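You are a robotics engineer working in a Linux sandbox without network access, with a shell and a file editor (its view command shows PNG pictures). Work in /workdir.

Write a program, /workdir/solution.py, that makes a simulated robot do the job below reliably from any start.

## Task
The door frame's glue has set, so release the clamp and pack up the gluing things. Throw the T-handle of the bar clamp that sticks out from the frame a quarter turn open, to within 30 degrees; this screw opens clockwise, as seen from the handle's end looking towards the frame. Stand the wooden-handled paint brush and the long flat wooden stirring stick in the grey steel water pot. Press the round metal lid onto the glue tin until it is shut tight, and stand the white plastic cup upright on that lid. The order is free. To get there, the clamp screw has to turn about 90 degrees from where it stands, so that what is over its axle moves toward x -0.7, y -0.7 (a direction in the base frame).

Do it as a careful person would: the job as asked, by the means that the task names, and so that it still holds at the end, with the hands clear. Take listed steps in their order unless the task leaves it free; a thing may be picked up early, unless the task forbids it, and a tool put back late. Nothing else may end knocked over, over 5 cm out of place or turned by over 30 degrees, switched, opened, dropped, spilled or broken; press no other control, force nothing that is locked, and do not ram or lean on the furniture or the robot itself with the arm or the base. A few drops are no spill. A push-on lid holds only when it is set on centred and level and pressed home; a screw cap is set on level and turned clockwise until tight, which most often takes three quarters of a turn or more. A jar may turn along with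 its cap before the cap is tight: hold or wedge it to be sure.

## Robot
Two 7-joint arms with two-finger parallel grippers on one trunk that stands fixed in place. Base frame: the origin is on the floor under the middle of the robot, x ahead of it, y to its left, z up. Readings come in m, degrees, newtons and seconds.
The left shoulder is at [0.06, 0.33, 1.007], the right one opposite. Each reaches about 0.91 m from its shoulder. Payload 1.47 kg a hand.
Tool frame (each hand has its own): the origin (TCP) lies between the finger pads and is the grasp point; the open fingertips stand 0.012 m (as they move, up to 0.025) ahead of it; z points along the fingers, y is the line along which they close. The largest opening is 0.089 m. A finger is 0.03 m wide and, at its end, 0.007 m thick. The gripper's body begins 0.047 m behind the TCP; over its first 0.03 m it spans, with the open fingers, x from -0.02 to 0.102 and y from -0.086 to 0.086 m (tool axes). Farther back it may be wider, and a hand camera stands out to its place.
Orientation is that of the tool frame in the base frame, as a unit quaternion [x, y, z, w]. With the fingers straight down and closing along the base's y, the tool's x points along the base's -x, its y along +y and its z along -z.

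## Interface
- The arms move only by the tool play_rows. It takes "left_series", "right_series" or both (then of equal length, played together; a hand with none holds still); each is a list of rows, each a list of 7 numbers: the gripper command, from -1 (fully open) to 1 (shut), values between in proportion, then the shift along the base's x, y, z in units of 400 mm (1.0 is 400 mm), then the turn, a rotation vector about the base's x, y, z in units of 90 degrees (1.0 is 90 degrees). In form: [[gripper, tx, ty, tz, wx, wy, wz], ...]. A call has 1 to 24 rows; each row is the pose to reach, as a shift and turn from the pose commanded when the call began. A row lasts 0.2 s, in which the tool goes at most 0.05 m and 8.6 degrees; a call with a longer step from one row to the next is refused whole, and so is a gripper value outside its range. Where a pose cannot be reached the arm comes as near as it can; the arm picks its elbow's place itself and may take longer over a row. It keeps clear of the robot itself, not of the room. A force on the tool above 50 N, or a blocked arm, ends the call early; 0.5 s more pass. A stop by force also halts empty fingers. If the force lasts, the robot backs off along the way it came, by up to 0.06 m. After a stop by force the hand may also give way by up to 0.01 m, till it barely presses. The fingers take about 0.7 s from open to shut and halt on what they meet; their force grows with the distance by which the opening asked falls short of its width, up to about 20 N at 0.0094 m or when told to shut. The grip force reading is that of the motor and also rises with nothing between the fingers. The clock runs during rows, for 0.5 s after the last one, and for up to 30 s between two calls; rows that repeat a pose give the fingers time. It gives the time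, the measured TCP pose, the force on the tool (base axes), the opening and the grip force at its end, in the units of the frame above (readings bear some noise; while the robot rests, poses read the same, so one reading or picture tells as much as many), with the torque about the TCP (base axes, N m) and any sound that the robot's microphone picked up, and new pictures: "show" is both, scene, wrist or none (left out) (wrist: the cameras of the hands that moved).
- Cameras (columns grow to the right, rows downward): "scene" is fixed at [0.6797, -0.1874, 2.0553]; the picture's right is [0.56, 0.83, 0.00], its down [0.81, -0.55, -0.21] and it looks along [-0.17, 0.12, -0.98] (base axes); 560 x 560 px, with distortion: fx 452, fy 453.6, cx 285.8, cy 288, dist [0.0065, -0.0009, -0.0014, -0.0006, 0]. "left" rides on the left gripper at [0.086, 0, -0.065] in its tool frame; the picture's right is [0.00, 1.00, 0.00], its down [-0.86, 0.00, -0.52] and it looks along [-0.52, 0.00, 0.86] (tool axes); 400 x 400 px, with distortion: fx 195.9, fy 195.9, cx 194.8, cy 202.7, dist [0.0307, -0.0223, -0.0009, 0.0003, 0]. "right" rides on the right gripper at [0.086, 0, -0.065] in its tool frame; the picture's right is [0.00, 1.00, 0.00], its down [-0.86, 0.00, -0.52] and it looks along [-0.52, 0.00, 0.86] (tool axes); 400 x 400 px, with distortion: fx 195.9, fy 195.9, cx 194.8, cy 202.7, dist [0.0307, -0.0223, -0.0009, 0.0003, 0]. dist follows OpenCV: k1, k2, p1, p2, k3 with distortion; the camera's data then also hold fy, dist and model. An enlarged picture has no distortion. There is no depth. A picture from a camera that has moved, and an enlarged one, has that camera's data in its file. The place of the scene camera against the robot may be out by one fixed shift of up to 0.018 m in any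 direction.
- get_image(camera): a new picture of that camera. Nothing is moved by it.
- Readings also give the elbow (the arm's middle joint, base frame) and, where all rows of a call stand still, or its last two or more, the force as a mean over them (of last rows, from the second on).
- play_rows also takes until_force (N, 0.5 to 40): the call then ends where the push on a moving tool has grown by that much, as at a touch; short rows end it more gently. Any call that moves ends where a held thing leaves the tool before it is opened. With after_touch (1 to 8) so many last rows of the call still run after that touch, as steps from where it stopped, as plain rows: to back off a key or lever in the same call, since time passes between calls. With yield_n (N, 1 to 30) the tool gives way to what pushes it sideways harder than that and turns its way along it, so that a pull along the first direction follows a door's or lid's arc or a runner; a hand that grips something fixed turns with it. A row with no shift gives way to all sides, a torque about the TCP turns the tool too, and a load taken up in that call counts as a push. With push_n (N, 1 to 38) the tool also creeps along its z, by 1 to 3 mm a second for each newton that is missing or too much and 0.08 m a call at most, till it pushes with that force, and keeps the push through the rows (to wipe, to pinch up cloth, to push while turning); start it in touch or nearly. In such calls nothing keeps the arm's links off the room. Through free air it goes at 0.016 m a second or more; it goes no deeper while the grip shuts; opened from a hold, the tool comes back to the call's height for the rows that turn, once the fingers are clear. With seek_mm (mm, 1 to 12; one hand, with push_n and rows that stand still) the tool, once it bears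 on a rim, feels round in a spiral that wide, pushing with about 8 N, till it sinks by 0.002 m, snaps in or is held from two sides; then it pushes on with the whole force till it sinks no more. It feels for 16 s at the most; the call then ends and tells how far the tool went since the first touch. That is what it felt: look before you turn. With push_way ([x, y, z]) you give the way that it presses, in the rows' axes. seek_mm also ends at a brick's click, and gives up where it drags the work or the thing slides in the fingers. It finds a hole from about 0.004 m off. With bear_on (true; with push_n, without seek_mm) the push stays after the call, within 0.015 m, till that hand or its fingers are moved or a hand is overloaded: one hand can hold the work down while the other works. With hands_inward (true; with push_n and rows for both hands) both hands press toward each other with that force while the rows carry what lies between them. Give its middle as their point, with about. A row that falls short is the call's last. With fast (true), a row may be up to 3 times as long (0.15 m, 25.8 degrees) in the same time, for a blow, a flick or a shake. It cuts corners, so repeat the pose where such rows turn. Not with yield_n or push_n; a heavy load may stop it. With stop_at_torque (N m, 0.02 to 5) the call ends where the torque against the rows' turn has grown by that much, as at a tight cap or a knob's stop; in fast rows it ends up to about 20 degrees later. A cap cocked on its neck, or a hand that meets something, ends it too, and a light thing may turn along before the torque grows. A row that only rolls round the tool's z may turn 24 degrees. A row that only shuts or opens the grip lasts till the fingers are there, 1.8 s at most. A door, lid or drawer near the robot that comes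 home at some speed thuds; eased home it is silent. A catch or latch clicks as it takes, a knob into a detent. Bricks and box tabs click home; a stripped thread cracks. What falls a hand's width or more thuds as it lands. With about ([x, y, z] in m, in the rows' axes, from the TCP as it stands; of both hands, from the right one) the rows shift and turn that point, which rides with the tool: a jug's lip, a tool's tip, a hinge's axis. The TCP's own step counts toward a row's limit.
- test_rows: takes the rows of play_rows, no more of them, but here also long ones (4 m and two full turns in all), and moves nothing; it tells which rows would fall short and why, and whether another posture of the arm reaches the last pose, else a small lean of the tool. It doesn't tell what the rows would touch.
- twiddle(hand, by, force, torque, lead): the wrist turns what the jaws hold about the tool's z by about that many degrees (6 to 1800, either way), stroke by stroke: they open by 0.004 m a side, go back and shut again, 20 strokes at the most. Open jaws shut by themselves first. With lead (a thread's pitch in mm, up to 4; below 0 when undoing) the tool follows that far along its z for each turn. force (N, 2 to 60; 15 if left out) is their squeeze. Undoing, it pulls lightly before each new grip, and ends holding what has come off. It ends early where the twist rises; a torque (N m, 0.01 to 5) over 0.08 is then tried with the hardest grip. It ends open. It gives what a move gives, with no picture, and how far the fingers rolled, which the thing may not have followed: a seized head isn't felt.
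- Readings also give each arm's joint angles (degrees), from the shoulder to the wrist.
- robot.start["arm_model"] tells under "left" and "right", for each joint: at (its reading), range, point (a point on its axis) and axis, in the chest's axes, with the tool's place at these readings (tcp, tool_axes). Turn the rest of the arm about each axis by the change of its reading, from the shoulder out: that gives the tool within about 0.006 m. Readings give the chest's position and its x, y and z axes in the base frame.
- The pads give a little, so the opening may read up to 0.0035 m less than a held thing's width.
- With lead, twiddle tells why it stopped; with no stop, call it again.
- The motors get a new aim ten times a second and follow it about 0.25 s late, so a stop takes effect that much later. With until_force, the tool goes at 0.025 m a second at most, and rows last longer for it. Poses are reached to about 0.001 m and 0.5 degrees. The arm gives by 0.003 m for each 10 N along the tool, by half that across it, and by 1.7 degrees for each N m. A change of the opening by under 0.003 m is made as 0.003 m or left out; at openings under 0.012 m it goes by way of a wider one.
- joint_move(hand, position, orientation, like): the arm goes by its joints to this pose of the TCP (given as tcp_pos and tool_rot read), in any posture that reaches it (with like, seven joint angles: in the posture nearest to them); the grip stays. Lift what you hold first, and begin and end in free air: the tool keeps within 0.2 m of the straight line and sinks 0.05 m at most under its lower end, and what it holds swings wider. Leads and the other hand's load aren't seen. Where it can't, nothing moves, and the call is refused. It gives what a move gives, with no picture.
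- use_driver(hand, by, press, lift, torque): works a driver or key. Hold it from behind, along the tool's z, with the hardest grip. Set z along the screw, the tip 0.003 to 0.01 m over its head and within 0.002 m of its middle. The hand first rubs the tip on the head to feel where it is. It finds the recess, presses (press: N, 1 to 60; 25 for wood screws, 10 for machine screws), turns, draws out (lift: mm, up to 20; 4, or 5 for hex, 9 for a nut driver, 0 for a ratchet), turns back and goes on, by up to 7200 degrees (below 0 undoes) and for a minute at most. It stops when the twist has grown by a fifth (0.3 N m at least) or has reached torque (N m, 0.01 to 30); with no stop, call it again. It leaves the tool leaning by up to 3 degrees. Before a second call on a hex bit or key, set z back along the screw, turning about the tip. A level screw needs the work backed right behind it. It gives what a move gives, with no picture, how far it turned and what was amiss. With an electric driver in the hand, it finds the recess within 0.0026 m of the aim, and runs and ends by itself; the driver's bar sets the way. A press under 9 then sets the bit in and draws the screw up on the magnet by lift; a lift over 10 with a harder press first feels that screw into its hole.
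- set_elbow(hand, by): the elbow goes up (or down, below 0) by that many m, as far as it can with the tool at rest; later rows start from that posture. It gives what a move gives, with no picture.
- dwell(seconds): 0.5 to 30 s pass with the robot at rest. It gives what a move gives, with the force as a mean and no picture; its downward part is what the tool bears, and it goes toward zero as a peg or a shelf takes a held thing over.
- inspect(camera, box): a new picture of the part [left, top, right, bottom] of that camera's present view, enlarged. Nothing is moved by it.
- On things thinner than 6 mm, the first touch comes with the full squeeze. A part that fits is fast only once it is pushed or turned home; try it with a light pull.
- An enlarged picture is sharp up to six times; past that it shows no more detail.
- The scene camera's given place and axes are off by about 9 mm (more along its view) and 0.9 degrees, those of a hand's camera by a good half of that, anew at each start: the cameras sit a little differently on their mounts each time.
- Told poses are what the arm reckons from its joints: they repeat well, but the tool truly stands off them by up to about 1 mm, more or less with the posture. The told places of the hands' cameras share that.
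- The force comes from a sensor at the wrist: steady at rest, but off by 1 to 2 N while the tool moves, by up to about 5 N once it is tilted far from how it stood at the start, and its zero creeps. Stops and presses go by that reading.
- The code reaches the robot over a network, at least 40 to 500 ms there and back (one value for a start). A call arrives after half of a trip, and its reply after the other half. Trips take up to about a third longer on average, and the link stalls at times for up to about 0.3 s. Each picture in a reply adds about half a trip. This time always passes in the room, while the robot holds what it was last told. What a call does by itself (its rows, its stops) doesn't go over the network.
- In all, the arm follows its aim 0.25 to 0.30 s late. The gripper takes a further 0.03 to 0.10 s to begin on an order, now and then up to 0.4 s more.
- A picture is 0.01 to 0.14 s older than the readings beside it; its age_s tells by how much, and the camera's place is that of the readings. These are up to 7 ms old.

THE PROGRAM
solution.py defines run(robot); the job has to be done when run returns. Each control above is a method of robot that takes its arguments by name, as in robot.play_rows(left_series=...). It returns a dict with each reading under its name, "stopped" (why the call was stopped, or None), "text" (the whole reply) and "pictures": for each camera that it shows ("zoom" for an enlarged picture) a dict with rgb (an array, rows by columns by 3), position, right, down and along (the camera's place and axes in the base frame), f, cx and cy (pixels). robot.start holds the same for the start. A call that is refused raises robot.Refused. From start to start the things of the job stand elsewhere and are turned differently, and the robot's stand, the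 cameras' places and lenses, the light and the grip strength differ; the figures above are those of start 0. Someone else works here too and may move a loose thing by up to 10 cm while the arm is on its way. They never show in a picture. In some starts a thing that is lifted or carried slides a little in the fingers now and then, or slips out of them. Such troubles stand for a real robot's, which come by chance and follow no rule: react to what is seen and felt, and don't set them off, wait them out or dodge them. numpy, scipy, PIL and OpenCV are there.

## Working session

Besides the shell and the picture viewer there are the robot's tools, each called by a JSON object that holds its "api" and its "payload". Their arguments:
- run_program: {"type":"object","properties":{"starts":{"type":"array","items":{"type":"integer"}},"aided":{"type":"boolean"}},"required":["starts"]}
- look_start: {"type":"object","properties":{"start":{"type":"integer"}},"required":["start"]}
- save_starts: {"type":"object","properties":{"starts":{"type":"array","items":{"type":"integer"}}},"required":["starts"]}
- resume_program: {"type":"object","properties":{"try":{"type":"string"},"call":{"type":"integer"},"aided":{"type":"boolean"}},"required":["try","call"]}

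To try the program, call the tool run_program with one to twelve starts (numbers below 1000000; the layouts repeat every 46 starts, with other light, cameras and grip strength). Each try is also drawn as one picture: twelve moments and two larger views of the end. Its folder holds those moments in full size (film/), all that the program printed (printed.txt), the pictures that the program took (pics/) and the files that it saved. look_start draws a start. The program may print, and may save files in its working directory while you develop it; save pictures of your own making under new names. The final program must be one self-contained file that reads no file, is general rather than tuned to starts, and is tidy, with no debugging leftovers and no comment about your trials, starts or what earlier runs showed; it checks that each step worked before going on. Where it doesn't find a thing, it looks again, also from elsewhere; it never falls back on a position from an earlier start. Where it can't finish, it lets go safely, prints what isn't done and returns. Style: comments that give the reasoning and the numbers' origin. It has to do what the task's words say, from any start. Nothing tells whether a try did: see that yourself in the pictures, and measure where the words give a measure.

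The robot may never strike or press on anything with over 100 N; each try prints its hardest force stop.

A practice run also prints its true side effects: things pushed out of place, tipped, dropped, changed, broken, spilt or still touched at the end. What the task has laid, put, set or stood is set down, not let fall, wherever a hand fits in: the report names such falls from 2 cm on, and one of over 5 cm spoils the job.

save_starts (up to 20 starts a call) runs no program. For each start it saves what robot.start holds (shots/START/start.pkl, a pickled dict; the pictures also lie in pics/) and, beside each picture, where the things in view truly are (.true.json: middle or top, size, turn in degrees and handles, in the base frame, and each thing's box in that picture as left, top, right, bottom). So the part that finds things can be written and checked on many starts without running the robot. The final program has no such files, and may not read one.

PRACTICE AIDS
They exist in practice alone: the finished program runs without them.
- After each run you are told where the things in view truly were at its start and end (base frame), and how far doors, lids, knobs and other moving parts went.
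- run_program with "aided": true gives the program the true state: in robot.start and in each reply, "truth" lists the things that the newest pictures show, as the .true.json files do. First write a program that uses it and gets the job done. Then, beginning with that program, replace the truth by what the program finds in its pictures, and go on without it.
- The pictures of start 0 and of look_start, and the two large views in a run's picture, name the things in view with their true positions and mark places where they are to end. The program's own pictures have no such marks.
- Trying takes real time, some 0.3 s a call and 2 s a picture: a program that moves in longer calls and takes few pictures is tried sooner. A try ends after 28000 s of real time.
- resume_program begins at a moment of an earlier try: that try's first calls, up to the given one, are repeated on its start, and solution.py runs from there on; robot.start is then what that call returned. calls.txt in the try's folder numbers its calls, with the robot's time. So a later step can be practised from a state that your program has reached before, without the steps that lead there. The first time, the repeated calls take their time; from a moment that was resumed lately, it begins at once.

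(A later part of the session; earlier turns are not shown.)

View /workdir/viz/a.png

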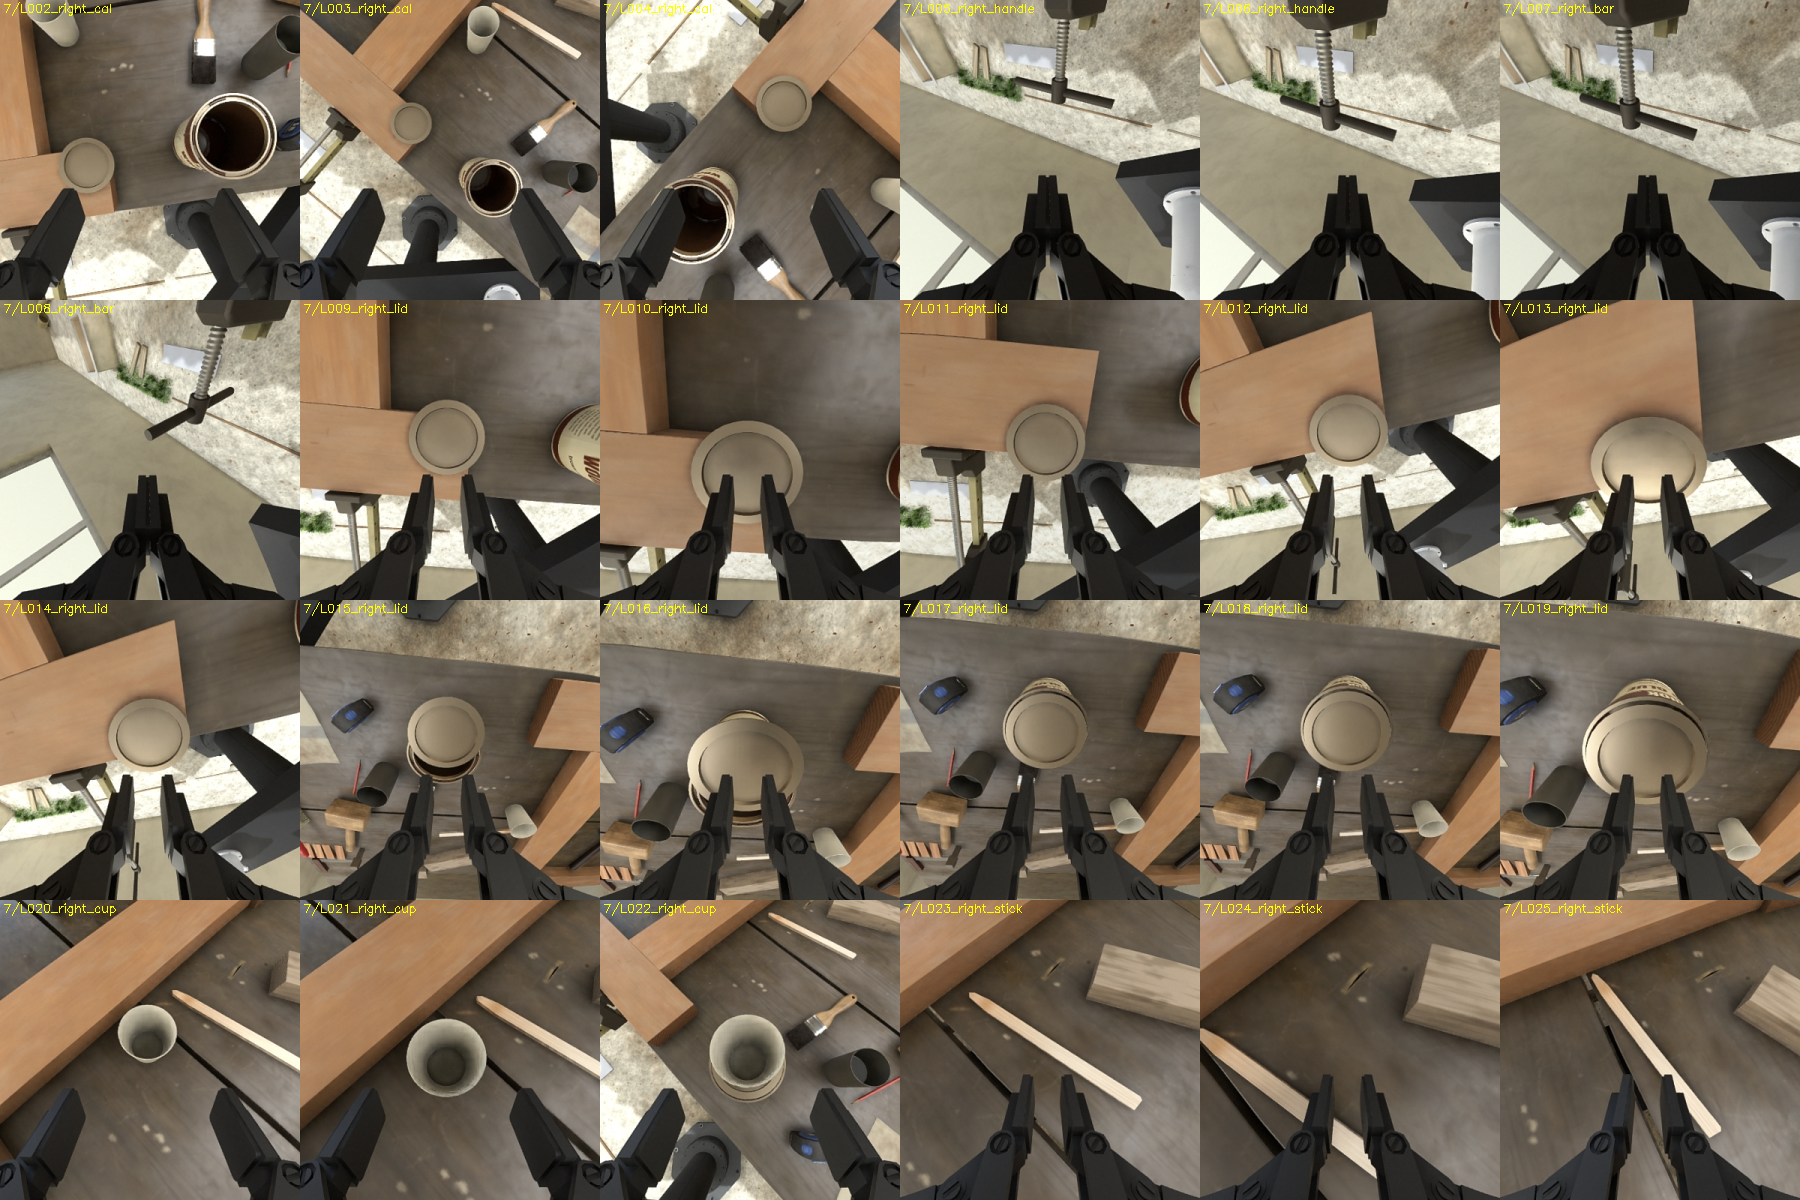

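```bash
cd /workdir && wc -l src/*.py dev/*.py && cat src/a_head.py
```

```text
  139 src/a_head.py
  205 src/b_plan.py
  109 src/c_arm.py
  587 src/e_job.py
   58 dev/base.py
    7 dev/build.py
   35 dev/common.py
   26 dev/ex1.py
   21 dev/ex10.py
   23 dev/ex2.py
   37 dev/ex3.py
   23 dev/ex4.py
   20 dev/ex5.py
   18 dev/ex6.py
   12 dev/ex7.py
   39 dev/ex8.py
   23 dev/ex9.py
   49 dev/eyes_truth.py
   49 dev/fake.py
    8 dev/show.py
   28 dev/spy.py
   12 dev/t_kin.py
   33 dev/why.py
 1561 total
"""Release the bar clamp and pack up the gluing things.

The job is done in this order: clamp, lid, cup, brush, stick.  Brush and stick come last because
they stand tall in the pot and would be in the way of the other work.

Each step looks for its things, plans with a model of the arms and the room, looks again from
close by just before it touches anything, and checks the outcome.  A step that goes wrong is
begun again from a fresh look.  Lengths are in metres, angles in degrees, forces in newtons.
"""
from dataclasses import dataclass, field, replace
from itertools import product

import cv2
import numpy as np
from scipy.optimize import least_squares
from scipy.spatial.transform import Rotation

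# Sizes of the workplace and its things, measured in rectified pictures and by touch.
BENCH = 0.800           # height of the bench top
FRAME = 0.843           # height of the door frame's upper face
STILE_WIDTH = 0.139     # the frame's member that lies along the bench's edge
AXLE = 0.824            # height of the clamp screw
BAR_HALF, BAR_RADIUS = 0.077, 0.0065        # the T-handle's cross bar
TIN_TOP, TIN_RADIUS = 0.938, 0.059
LID_THICK, LID_RADIUS = 0.007, 0.055
LID_SHUT = TIN_TOP + 0.004                  # the lid's upper face when it is pressed home
CUP_HEIGHT, CUP_RADIUS = 0.075, 0.038
POT_TOP, POT_FLOOR, POT_RADIUS = 0.895, 0.805, 0.036

# The gripper.  Its fingers swing on links, so the tips advance as they shut.
FULL_OPEN = 0.089
TIP_BY_OPENING = ([0.0, 0.02, 0.03, 0.045, 0.06, 0.07, 0.08, 0.089],
                  [0.0242, 0.0253, 0.025, 0.0238, 0.0211, 0.0189, 0.0158, 0.0124])
FINGER_HALF = 0.015     # half a finger's width
CAMERA_PLACE = np.array([0.086, 0.0, -0.065])       # in the tool frame
CAMERA_LEAN = 31.2      # the hand camera looks this far off the tool's z, toward the fingers

UP = np.array([0.0, 0.0, 1.0])


class Trouble(Exception):
    """Something did not go as planned; the step has to begin again from a new look."""


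class NoRoute(Trouble):
    """The arm cannot get there.  Nothing has touched anything."""


# ---------------------------------------------------------------------------------- geometry

def unit(vector):
    return vector / np.linalg.norm(vector, axis=-1, keepdims=True)


def flat(azimuth):
    """The level unit vector that points at this azimuth."""
    return np.array([np.cos(np.radians(azimuth)), np.sin(np.radians(azimuth)), 0.0])


def bearing(vector):
    return float(np.degrees(np.arctan2(vector[1], vector[0])))


def wrap(angle):
    return (angle + 180.0) % 360.0 - 180.0


def at_height(place, height):
    return np.array([place[0], place[1], height])


def apart(first, second):
    """Distance of two places as seen from above."""
    return float(np.hypot(first[0] - second[0], first[1] - second[1]))


def turn(rotation_vector):
    return Rotation.from_rotvec(rotation_vector, degrees=True).as_matrix()


def pose(place, axes):
    """A 4 x 4 transform; stacks of places and axes give a stack of them."""
    result = np.zeros(np.shape(place)[:-1] + (4, 4))
    result[..., :3, :3], result[..., :3, 3], result[..., 3, 3] = axes, place, 1.0
    return result


def apply(transform, points):
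    """Carry points (n x 3) by a transform, or by each of a stack of transforms."""
    return points @ np.swapaxes(transform[..., :3, :3], -1, -2) + transform[..., None, :3, 3]


def shifted(transform, shift):
    return pose(transform[:3, 3] + shift, transform[:3, :3])


def backed(transform, distance):
    """The tool's pose drawn back along its fingers."""
    return shifted(transform, -distance * transform[:3, 2])


def hand_pose(place, azimuth, tilt, roll=0.0):
    """Fingers tilted from straight down toward the azimuth; with no roll the camera leads."""
    ahead, tilt = flat(azimuth), np.radians(tilt)
    x = ahead * np.cos(tilt) + UP * np.sin(tilt)
    z = ahead * np.sin(tilt) - UP * np.cos(tilt)
    return pose(place, np.column_stack([x, np.cross(z, x), z]) @ turn(roll * UP))


def tip_ahead(opening):
    return float(np.interp(opening, *TIP_BY_OPENING))


def between(start, end, step, angle):
    """Evenly spaced poses from start (left out) to end; both may be stacks of poses."""
    shift = end[..., :3, 3] - start[..., :3, 3]
    swing = Rotation.from_matrix(end[..., :3, :3] @ np.swapaxes(start[..., :3, :3], -1, -2))
    swing = swing.as_rotvec(degrees=True)
    count = max(np.linalg.norm(shift, axis=-1).max() / step,
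                np.linalg.norm(swing, axis=-1).max() / angle)
    shares = np.linspace(0.0, 1.0, int(count) + 2)[1:]
    return [pose(start[..., :3, 3] + share * shift, turn(share * swing) @ start[..., :3, :3])
            for share in shares]


@dataclass
class Thing:
    """Where a thing was last seen: the middle of its upper face, and the way that it points."""
    place: np.ndarray
    azimuth: float = 0.0

    @property
    def along(self):
        return flat(self.azimuth)

    @property
    def across(self):
        """The level direction to its left."""
        return flat(self.azimuth + 90.0)
```

```bash
cd /workdir && cat src/b_plan.py src/c_arm.py
```

```text
# ------------------------------------------------------------------------- models for planning

@dataclass
class Solid:
    """An upright prism from the floor to its top; in plan, a rectangle grown by a radius."""
    centre: np.ndarray
    top: float
    radius: float = 0.0
    azimuth: float = 0.0
    halves: tuple = (0.0, 0.0)

    def distance(self, points):
        x, y = points[..., 0] - self.centre[0], points[..., 1] - self.centre[1]
        cos, sin, _ = flat(self.azimuth)
        along = np.maximum(np.abs(x * cos + y * sin) - self.halves[0], 0.0)
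        across = np.maximum(np.abs(y * cos - x * sin) - self.halves[1], 0.0)
        side = np.maximum(np.hypot(along, across) - self.radius, 0.0)
        return np.hypot(side, np.maximum(points[..., 2] - self.top, 0.0))


NO_LOAD = np.zeros((0, 4))
# Balls (x, y, z, radius in the tool frame) that cover the gripper's body, camera and flange.
HAND_BALLS = np.array([
    [0, 0, -0.067, 0.022], [0, 0.03, -0.067, 0.022], [0, -0.03, -0.067, 0.022],
    [0, 0.02, -0.115, 0.038], [0, -0.02, -0.115, 0.038], [-0.03, 0, -0.1, 0.032],
    [0.085, 0, -0.076, 0.028], [0.055, 0, -0.1, 0.028],
    [0, 0, -0.165, 0.042], [0, 0, -0.21, 0.042], [0, 0, -0.25, 0.048]])


def finger_balls(opening):
    """Balls that cover both fingers, from the tips back to the knuckles."""
    tip, pad = tip_ahead(opening), opening / 2
    one = np.array([[0.009, pad + 0.004, tip - 0.006, 0.007], [-0.009, pad + 0.004, tip - 0.006, 0.007],
                    [0, pad + 0.006, tip - 0.025, 0.015], [0, pad + 0.018, tip - 0.048, 0.017],
                    [0, 0.041 + 0.32 * opening, -0.047, 0.018]])
    return np.vstack([one, one * [1, -1, 1, 1]])


class Chain:
    """One arm's kinematics, from the model that the robot tells.  Works on stacks of postures."""
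    LEVER = 0.25        # a turn of the tool weighs as much as its shift at about the hand's length

    def __init__(self, start, side):
        model = start["arm_model"][side]
        chest = pose(np.array(start["chest position"]), np.array(start["chest axes"]).T)
        self.told_at = np.array(model["at"])
        self.low, self.high = np.array(model["range"]).T
        self.points = apply(chest, np.array(model["point"]))
        self.axes = unit(np.array(model["axis"]) @ chest[:3, :3].T)
        self.tool = chest @ pose(np.array(model["tcp"]), np.array(model["tool_axes"]).T)
        self.shoulder = self.points[0]

    def forward(self, posture):
        """The tool's pose, and each joint's place and axis."""
        change = np.radians(posture - self.told_at)[..., None, None]
        axes, shift = np.eye(3) + 0 * change[..., 0, :, :], 0 * posture[..., :3]
        joint_places, joint_axes = [], []
        for joint, (point, axis) in enumerate(zip(self.points, self.axes)):
            joint_places.append(axes @ point + shift)
            joint_axes.append(axes @ axis)
            cross, angle = np.cross(np.eye(3), axis), change[..., joint, :, :]
            axes = axes @ (np.eye(3) + np.sin(angle) * cross + (1 - np.cos(angle)) * (cross @ cross))
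            shift = joint_places[-1] - axes @ point
        return pose(shift, axes) @ self.tool, np.stack(joint_places, -2), np.stack(joint_axes, -2)

    def solve(self, posture, goal, rounds, pull):
        """Damped least squares toward the goal poses; gives the postures and what they miss by.

        Like the robot's own controller it takes the least joint motion, with a pull that
        untwists the upper arm (third joint) and so keeps the elbow up.
        """
        for count in range(rounds + 1):
            tool, places, axes = self.forward(posture)
            swing = Rotation.from_matrix(goal[:, :3, :3] @ np.swapaxes(tool[:, :3, :3], 1, 2))
            miss = np.hstack([goal[:, :3, 3] - tool[:, :3, 3], self.LEVER * swing.as_rotvec()])
            if count == rounds:
                return posture, np.linalg.norm(miss, axis=1)
            rates = np.concatenate([np.cross(axes, tool[:, None, :3, 3] - places), self.LEVER * axes], 2)
            wish = np.zeros_like(posture)
            wish[:, 2] = -pull * np.radians(posture[:, 2]) * (count < rounds - 2)
            miss -= np.einsum("nj,njk->nk", wish, rates)
            normal = np.swapaxes(rates, 1, 2) @ rates + 1e-4 * np.eye(6)
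            step = np.degrees(wish + (rates @ np.linalg.solve(normal, miss[..., None]))[..., 0])
            posture = posture + step / np.maximum(np.abs(step).max(1, keepdims=True) / 25.0, 1.0)

    def postures_for(self, goals):
        """Elbow-up postures that reach the poses, with the index of the pose that each is for."""
        wrists = np.array([[0, 70], [0, -50], [90, 70], [-90, 70], [175, 70]])      # joints 5 and 6
        index = np.repeat(np.arange(len(goals)), len(wrists))
        goals = goals[index]
        outward = goals[:, :3, 3] - self.LEVER * goals[:, :3, 2] - self.shoulder
        seeds = np.tile([0.0, 10.0, 0.0, 70.0, 0.0, 0.0, 0.0], (len(goals), 1))
        seeds[:, 0] = np.degrees(np.arctan2(outward[:, 1], outward[:, 0])) * self.axes[0, 2]
        seeds[:, 4:6] = np.tile(wrists, (len(goals) // len(wrists), 1))
        postures, miss = self.solve(seeds, goals, 24, 0.3)
        postures = wrap(postures)
        good = np.flatnonzero((miss < 0.001) & (self.leeway(postures) > 5.0))
        # Several seeds end in the same posture: keep one of each.
        kinds = np.column_stack([index[good], np.round(postures[good] / 20.0)])
        good = good[np.unique(kinds, axis=0, return_index=True)[1]]
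        return postures[good], index[good]

    def leeway(self, posture):
        """Degrees to the nearest joint limit.  The elbow is straight at 23; 33 counts as a limit."""
        margin = np.minimum(posture - self.low, self.high - posture).min(-1)
        return np.minimum(margin, posture[..., 3] - 33.0)

    def clearance(self, posture, solids, opening, load=NO_LOAD, touched=()):
        """The narrowest gap between the moving arm and the room, or its own trunk and upper arm.

        Fingers and load may meet the solids that are named as touched.
        """
        tool, places, axes = self.forward(posture)
        elbow, wrist = places[..., 3:4, :], places[..., 5:6, :]
        forearm = unit(axes[..., 4:5, :] * np.sum(axes[..., 4:5, :] * (elbow - wrist), -1, keepdims=True))
        links = np.concatenate([elbow, wrist + forearm * np.array([[0.08], [0.16], [0.24], [0.31]]),
                                wrist + axes[..., 5:6, :] * np.array([[0.04], [-0.04]])], -2)
        balls = np.vstack([HAND_BALLS, finger_balls(opening), load])
        centres = np.concatenate([links, apply(tool, balls[:, :3])], -2)
        radii = np.concatenate([[0.07, 0.06, 0.06, 0.06, 0.06, 0.05, 0.05], balls[:, 3]])
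        hand, fingers = links.shape[-2], links.shape[-2] + len(HAND_BALLS)
        gap = np.full(posture.shape[:-1], 1.0)
        for name, solid in solids.items():
            end = fingers if name in touched else None
            gap = np.minimum(gap, (solid.distance(centres[..., :end, :]) - radii[:end]).min(-1))
        trunk = Solid(self.shoulder, self.shoulder[2], 0.01)
        gap = np.minimum(gap, (trunk.distance(centres[..., 1:, :]) - radii[1:]).min(-1) - 0.075)
        for share in (0.35, 0.7, 1.0):
            middle = self.shoulder + share * (elbow - self.shoulder)
            own = np.linalg.norm(centres[..., hand:, :] - middle, axis=-1) - radii[hand:]
            gap = np.minimum(gap, own.min(-1) - 0.08)
        return gap


@dataclass
class Way:
    """One way to do a piece of work: tool poses that are joined by straight moves."""
    poses: list
    cost: float = 0.0
    load: np.ndarray = field(default_factory=lambda: NO_LOAD)     # balls in the tool frame
    note: object = None             # whatever the step needs to know about this way
    arm: object = None              # filled in by the planner, like the posture at the first pose
    posture: np.ndarray = None


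def rate_ways(arm, ways, solids, opening, touched=(), posture=None):
    """The ways that this arm can go, cheapest first; each pays for tight gaps and joint limits.

    All ways have the same number of poses and the same load.  With a posture given they all begin
    from it, else from any posture that reaches their first pose.
    """
    chain, paths = arm.chain, np.array([way.poses for way in ways])
    if posture is None:
        starts, index = chain.postures_for(paths[:, 0])
    else:
        starts, index = np.tile(posture, (len(ways), 1)), np.arange(len(ways))
    now, gap, leeway = starts, np.ones(len(starts)), np.full(len(starts), 90.0)
    haste = np.zeros(len(starts))
    path = [paths[:, 0]]
    for leg in range(1, paths.shape[1]):
        path += between(paths[:, leg - 1], paths[:, leg], 0.03, 12.0)
    for goals in path:
        if not len(index):
            return []
        new, miss = chain.solve(now, goals[index], 3, 0.02)
        haste = np.maximum(haste, np.abs(new - now).max(1))
        leeway = np.minimum(leeway, chain.leeway(new))
        gap = np.minimum(gap, chain.clearance(new, solids, opening, ways[0].load, touched))
        # A joint that has to swing over 30 degrees in one short step is at a singular posture.
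        good = (miss < 0.002) & (leeway > 5.0) & (gap > 0.003) & (haste < 30.0)
        starts, index, now = starts[good], index[good], new[good]
        gap, leeway, haste = gap[good], leeway[good], haste[good]
    costs = (4.0 * np.maximum(1 - gap / 0.04, 0) ** 2 + 3.0 * np.maximum(1 - leeway / 35.0, 0) ** 2
             + np.maximum(haste / 15.0 - 1, 0) + np.abs(starts - arm.posture).sum(1) / 600.0)
    rated = [replace(ways[i], cost=ways[i].cost + cost, arm=arm, posture=start)
             for i, cost, start in zip(index, costs, starts)]
    return sorted(rated, key=lambda way: way.cost)


def joint_route(arm, goal, solids):
    """Postures that lead to the goal on straight joint moves, well clear of the room.

    The direct move is tried first, then detours with the shoulder, elbow and wrist bent otherwise.
    """
    chain, start, chance = arm.chain, arm.posture, np.random.default_rng(0)
    ends = chain.clearance(np.array([start, goal]), solids, arm.opening, arm.load)
    shares = np.linspace(0.0, 1.0, 13)[1:, None]
    for spread, count in ((0.0, 1), (0.5, 60), (1.0, 120), (1.6, 200)):
        bend = spread * (chance.normal(size=(count, 2, 7)) * [15, 15, 0, 20, 15, 25, 15] + [0, -20, 0, 0, 0, 0, 0])
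        along = np.sort(chance.uniform(-0.3, 1.3, size=(count, 2, 1)).clip(0, 1), axis=1)
        vias = (start + along * (goal - start) + bend).clip(chain.low + 8, chain.high - 25)
        routes = np.concatenate([np.tile(start, (count, 1, 1)), vias, np.tile(goal, (count, 1, 1))], 1)
        if not spread:
            routes = np.array([[start, (2 * start + goal) / 3, (start + 2 * goal) / 3, goal]])
        samples = (routes[:, :-1, None] + shares * np.diff(routes, axis=1)[:, :, None]).reshape(count, -1, 7)
        # 4 cm are asked for; near its ends a route need only be as clear as the ends themselves.
        off = [np.abs(samples - end).max(-1) for end in (start, goal)]
        asked = np.minimum(0.04, np.minimum(*(gap - 0.003 + 0.001 * far for gap, far in zip(ends, off))))
        clear = (chain.clearance(samples, solids, arm.opening, arm.load) >= asked).all(1)
        if clear.any():
            lengths = np.linalg.norm(np.diff(routes[clear], axis=1), axis=2).sum(1)
            return list(routes[clear][lengths.argmin(), 1:]) if spread else [goal]
    return None


# ------------------------------------------------------------------------------ moving an arm

class Arm:
    """One arm: its newest readings, and moves that raise Trouble unless they go as told."""

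    def __init__(self, robot, side):
        self.robot, self.side, self.chain = robot, side, Chain(robot.start, side)
        self.read(robot.start)
        self.aim, self.opening = self.pose, FULL_OPEN      # what was last commanded
        self.load = NO_LOAD
        self.parked = False

    def read(self, reply):
        def reading(name):
            return np.array(reply[f"{self.side}_{name}"])
        self.pose = pose(reading("tcp_pos"), Rotation.from_quat(reading("tool_rot")).as_matrix())
        self.posture, self.force = reading("joint angles"), reading("ft_force")
        self.width, self.text = float(reading("gripper_width")), reply["text"]

    @property
    def place(self):
        return self.pose[:3, 3]

    def holds(self):
        """Whether something keeps the fingers from shutting as far as they were told."""
        return self.width > self.opening + 0.0025

    def rows(self, poses):
        """Poses as the robot's rows: shifts in units of 0.4 m and turns in units of 90 degrees."""
        poses = np.array(poses)
        shifts = (poses[:, :3, 3] - self.aim[:3, 3]) / 0.4
        turns = Rotation.from_matrix(poses[:, :3, :3] @ self.aim[:3, :3].T).as_rotvec(degrees=True) / 90
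        grip = np.full(len(poses), 1.0 - 2.0 * self.opening / FULL_OPEN)
        return {f"{self.side}_series": np.column_stack([grip, shifts, turns]).tolist()}

    def play(self, poses, **options):
        """Play the poses, 24 to a call.  Tells whether a touch that was asked for ended them."""
        self.parked = False
        for first in range(0, len(poses), 24):
            chunk = poses[first:first + 24]
            reply = self.robot.play_rows(**self.rows(chunk), **options)
            self.read(reply)
            self.aim = chunk[-1]
            short = "out of reach" in self.text
            if reply["stopped"] or short:
                self.aim = self.pose        # the robot goes on from where it got
                if "as much as was asked" in (reply["stopped"] or ""):
                    return True
                raise Trouble(f"{self.side} arm: {reply['stopped'] or 'a pose was out of reach'}")
        return False

    def path(self, goals, step):
        poses = [self.aim]
        for goal in goals:
            poses += between(poses[-1], goal, step, 7.5)
        return poses[1:]

    def can_go(self, goals):
        """The robot's own word on whether it reaches these poses, one after the other."""
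        self.aim = self.pose
        return not goals or "fall short" not in self.robot.test_rows(**self.rows(goals))["text"]

    def move(self, *goals, step=0.04):
        """Straight moves through free air.  There the reading is the truer place to start from."""
        self.aim = self.pose
        self.play(self.path(goals, step) + [goals[-1]])

    def push(self, *goals, step=0.005):
        """Slow moves in contact, where the arm gives and its aim lies beyond the reading."""
        self.play(self.path(goals, step) + [goals[-1]] * 2)

    def feel(self, goal, force, step=0.004):
        """Creep toward the goal; tells whether the tool met something on the way."""
        self.aim = self.pose
        return self.play(self.path([goal], step), until_force=force)

    def grip(self, opening):
        """Set the fingers; the second row gives them time to settle."""
        self.opening = opening
        self.play([self.aim] * 2)

    def swing(self, posture, goal):
        """A joint move to the posture.  It is cut into pieces, so that it follows the planned line."""
        start = self.posture
        pieces = int(np.abs(posture - start)[:6].max() / 65.0) + 1
        for piece in range(1, pieces + 1):
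            like = start + (posture - start) * piece / pieces
            target = goal if piece == pieces and goal is not None else self.chain.forward(like)[0]
            try:
                reply = self.robot.joint_move(
                    hand=self.side, position=target[:3, 3].tolist(), like=like.tolist(),
                    orientation=Rotation.from_matrix(target[:3, :3]).as_quat().tolist())
            except self.robot.Refused as refusal:
                raise NoRoute(f"{self.side} arm: {refusal}") from None
            self.read(reply)
            self.aim, self.parked = self.pose, False
            if reply["stopped"]:
                raise Trouble(f"{self.side} arm: {reply['stopped']}")

    def travel(self, posture, solids, goal=None):
        """Go to the posture (and exactly to the tool pose, if one is given) around the solids."""
        route = joint_route(self, posture, solids)
        if route is None:
            raise NoRoute(f"no clear route for the {self.side} arm")
        for via in route[:-1]:
            self.swing(via, None)
        self.swing(posture, goal)
```

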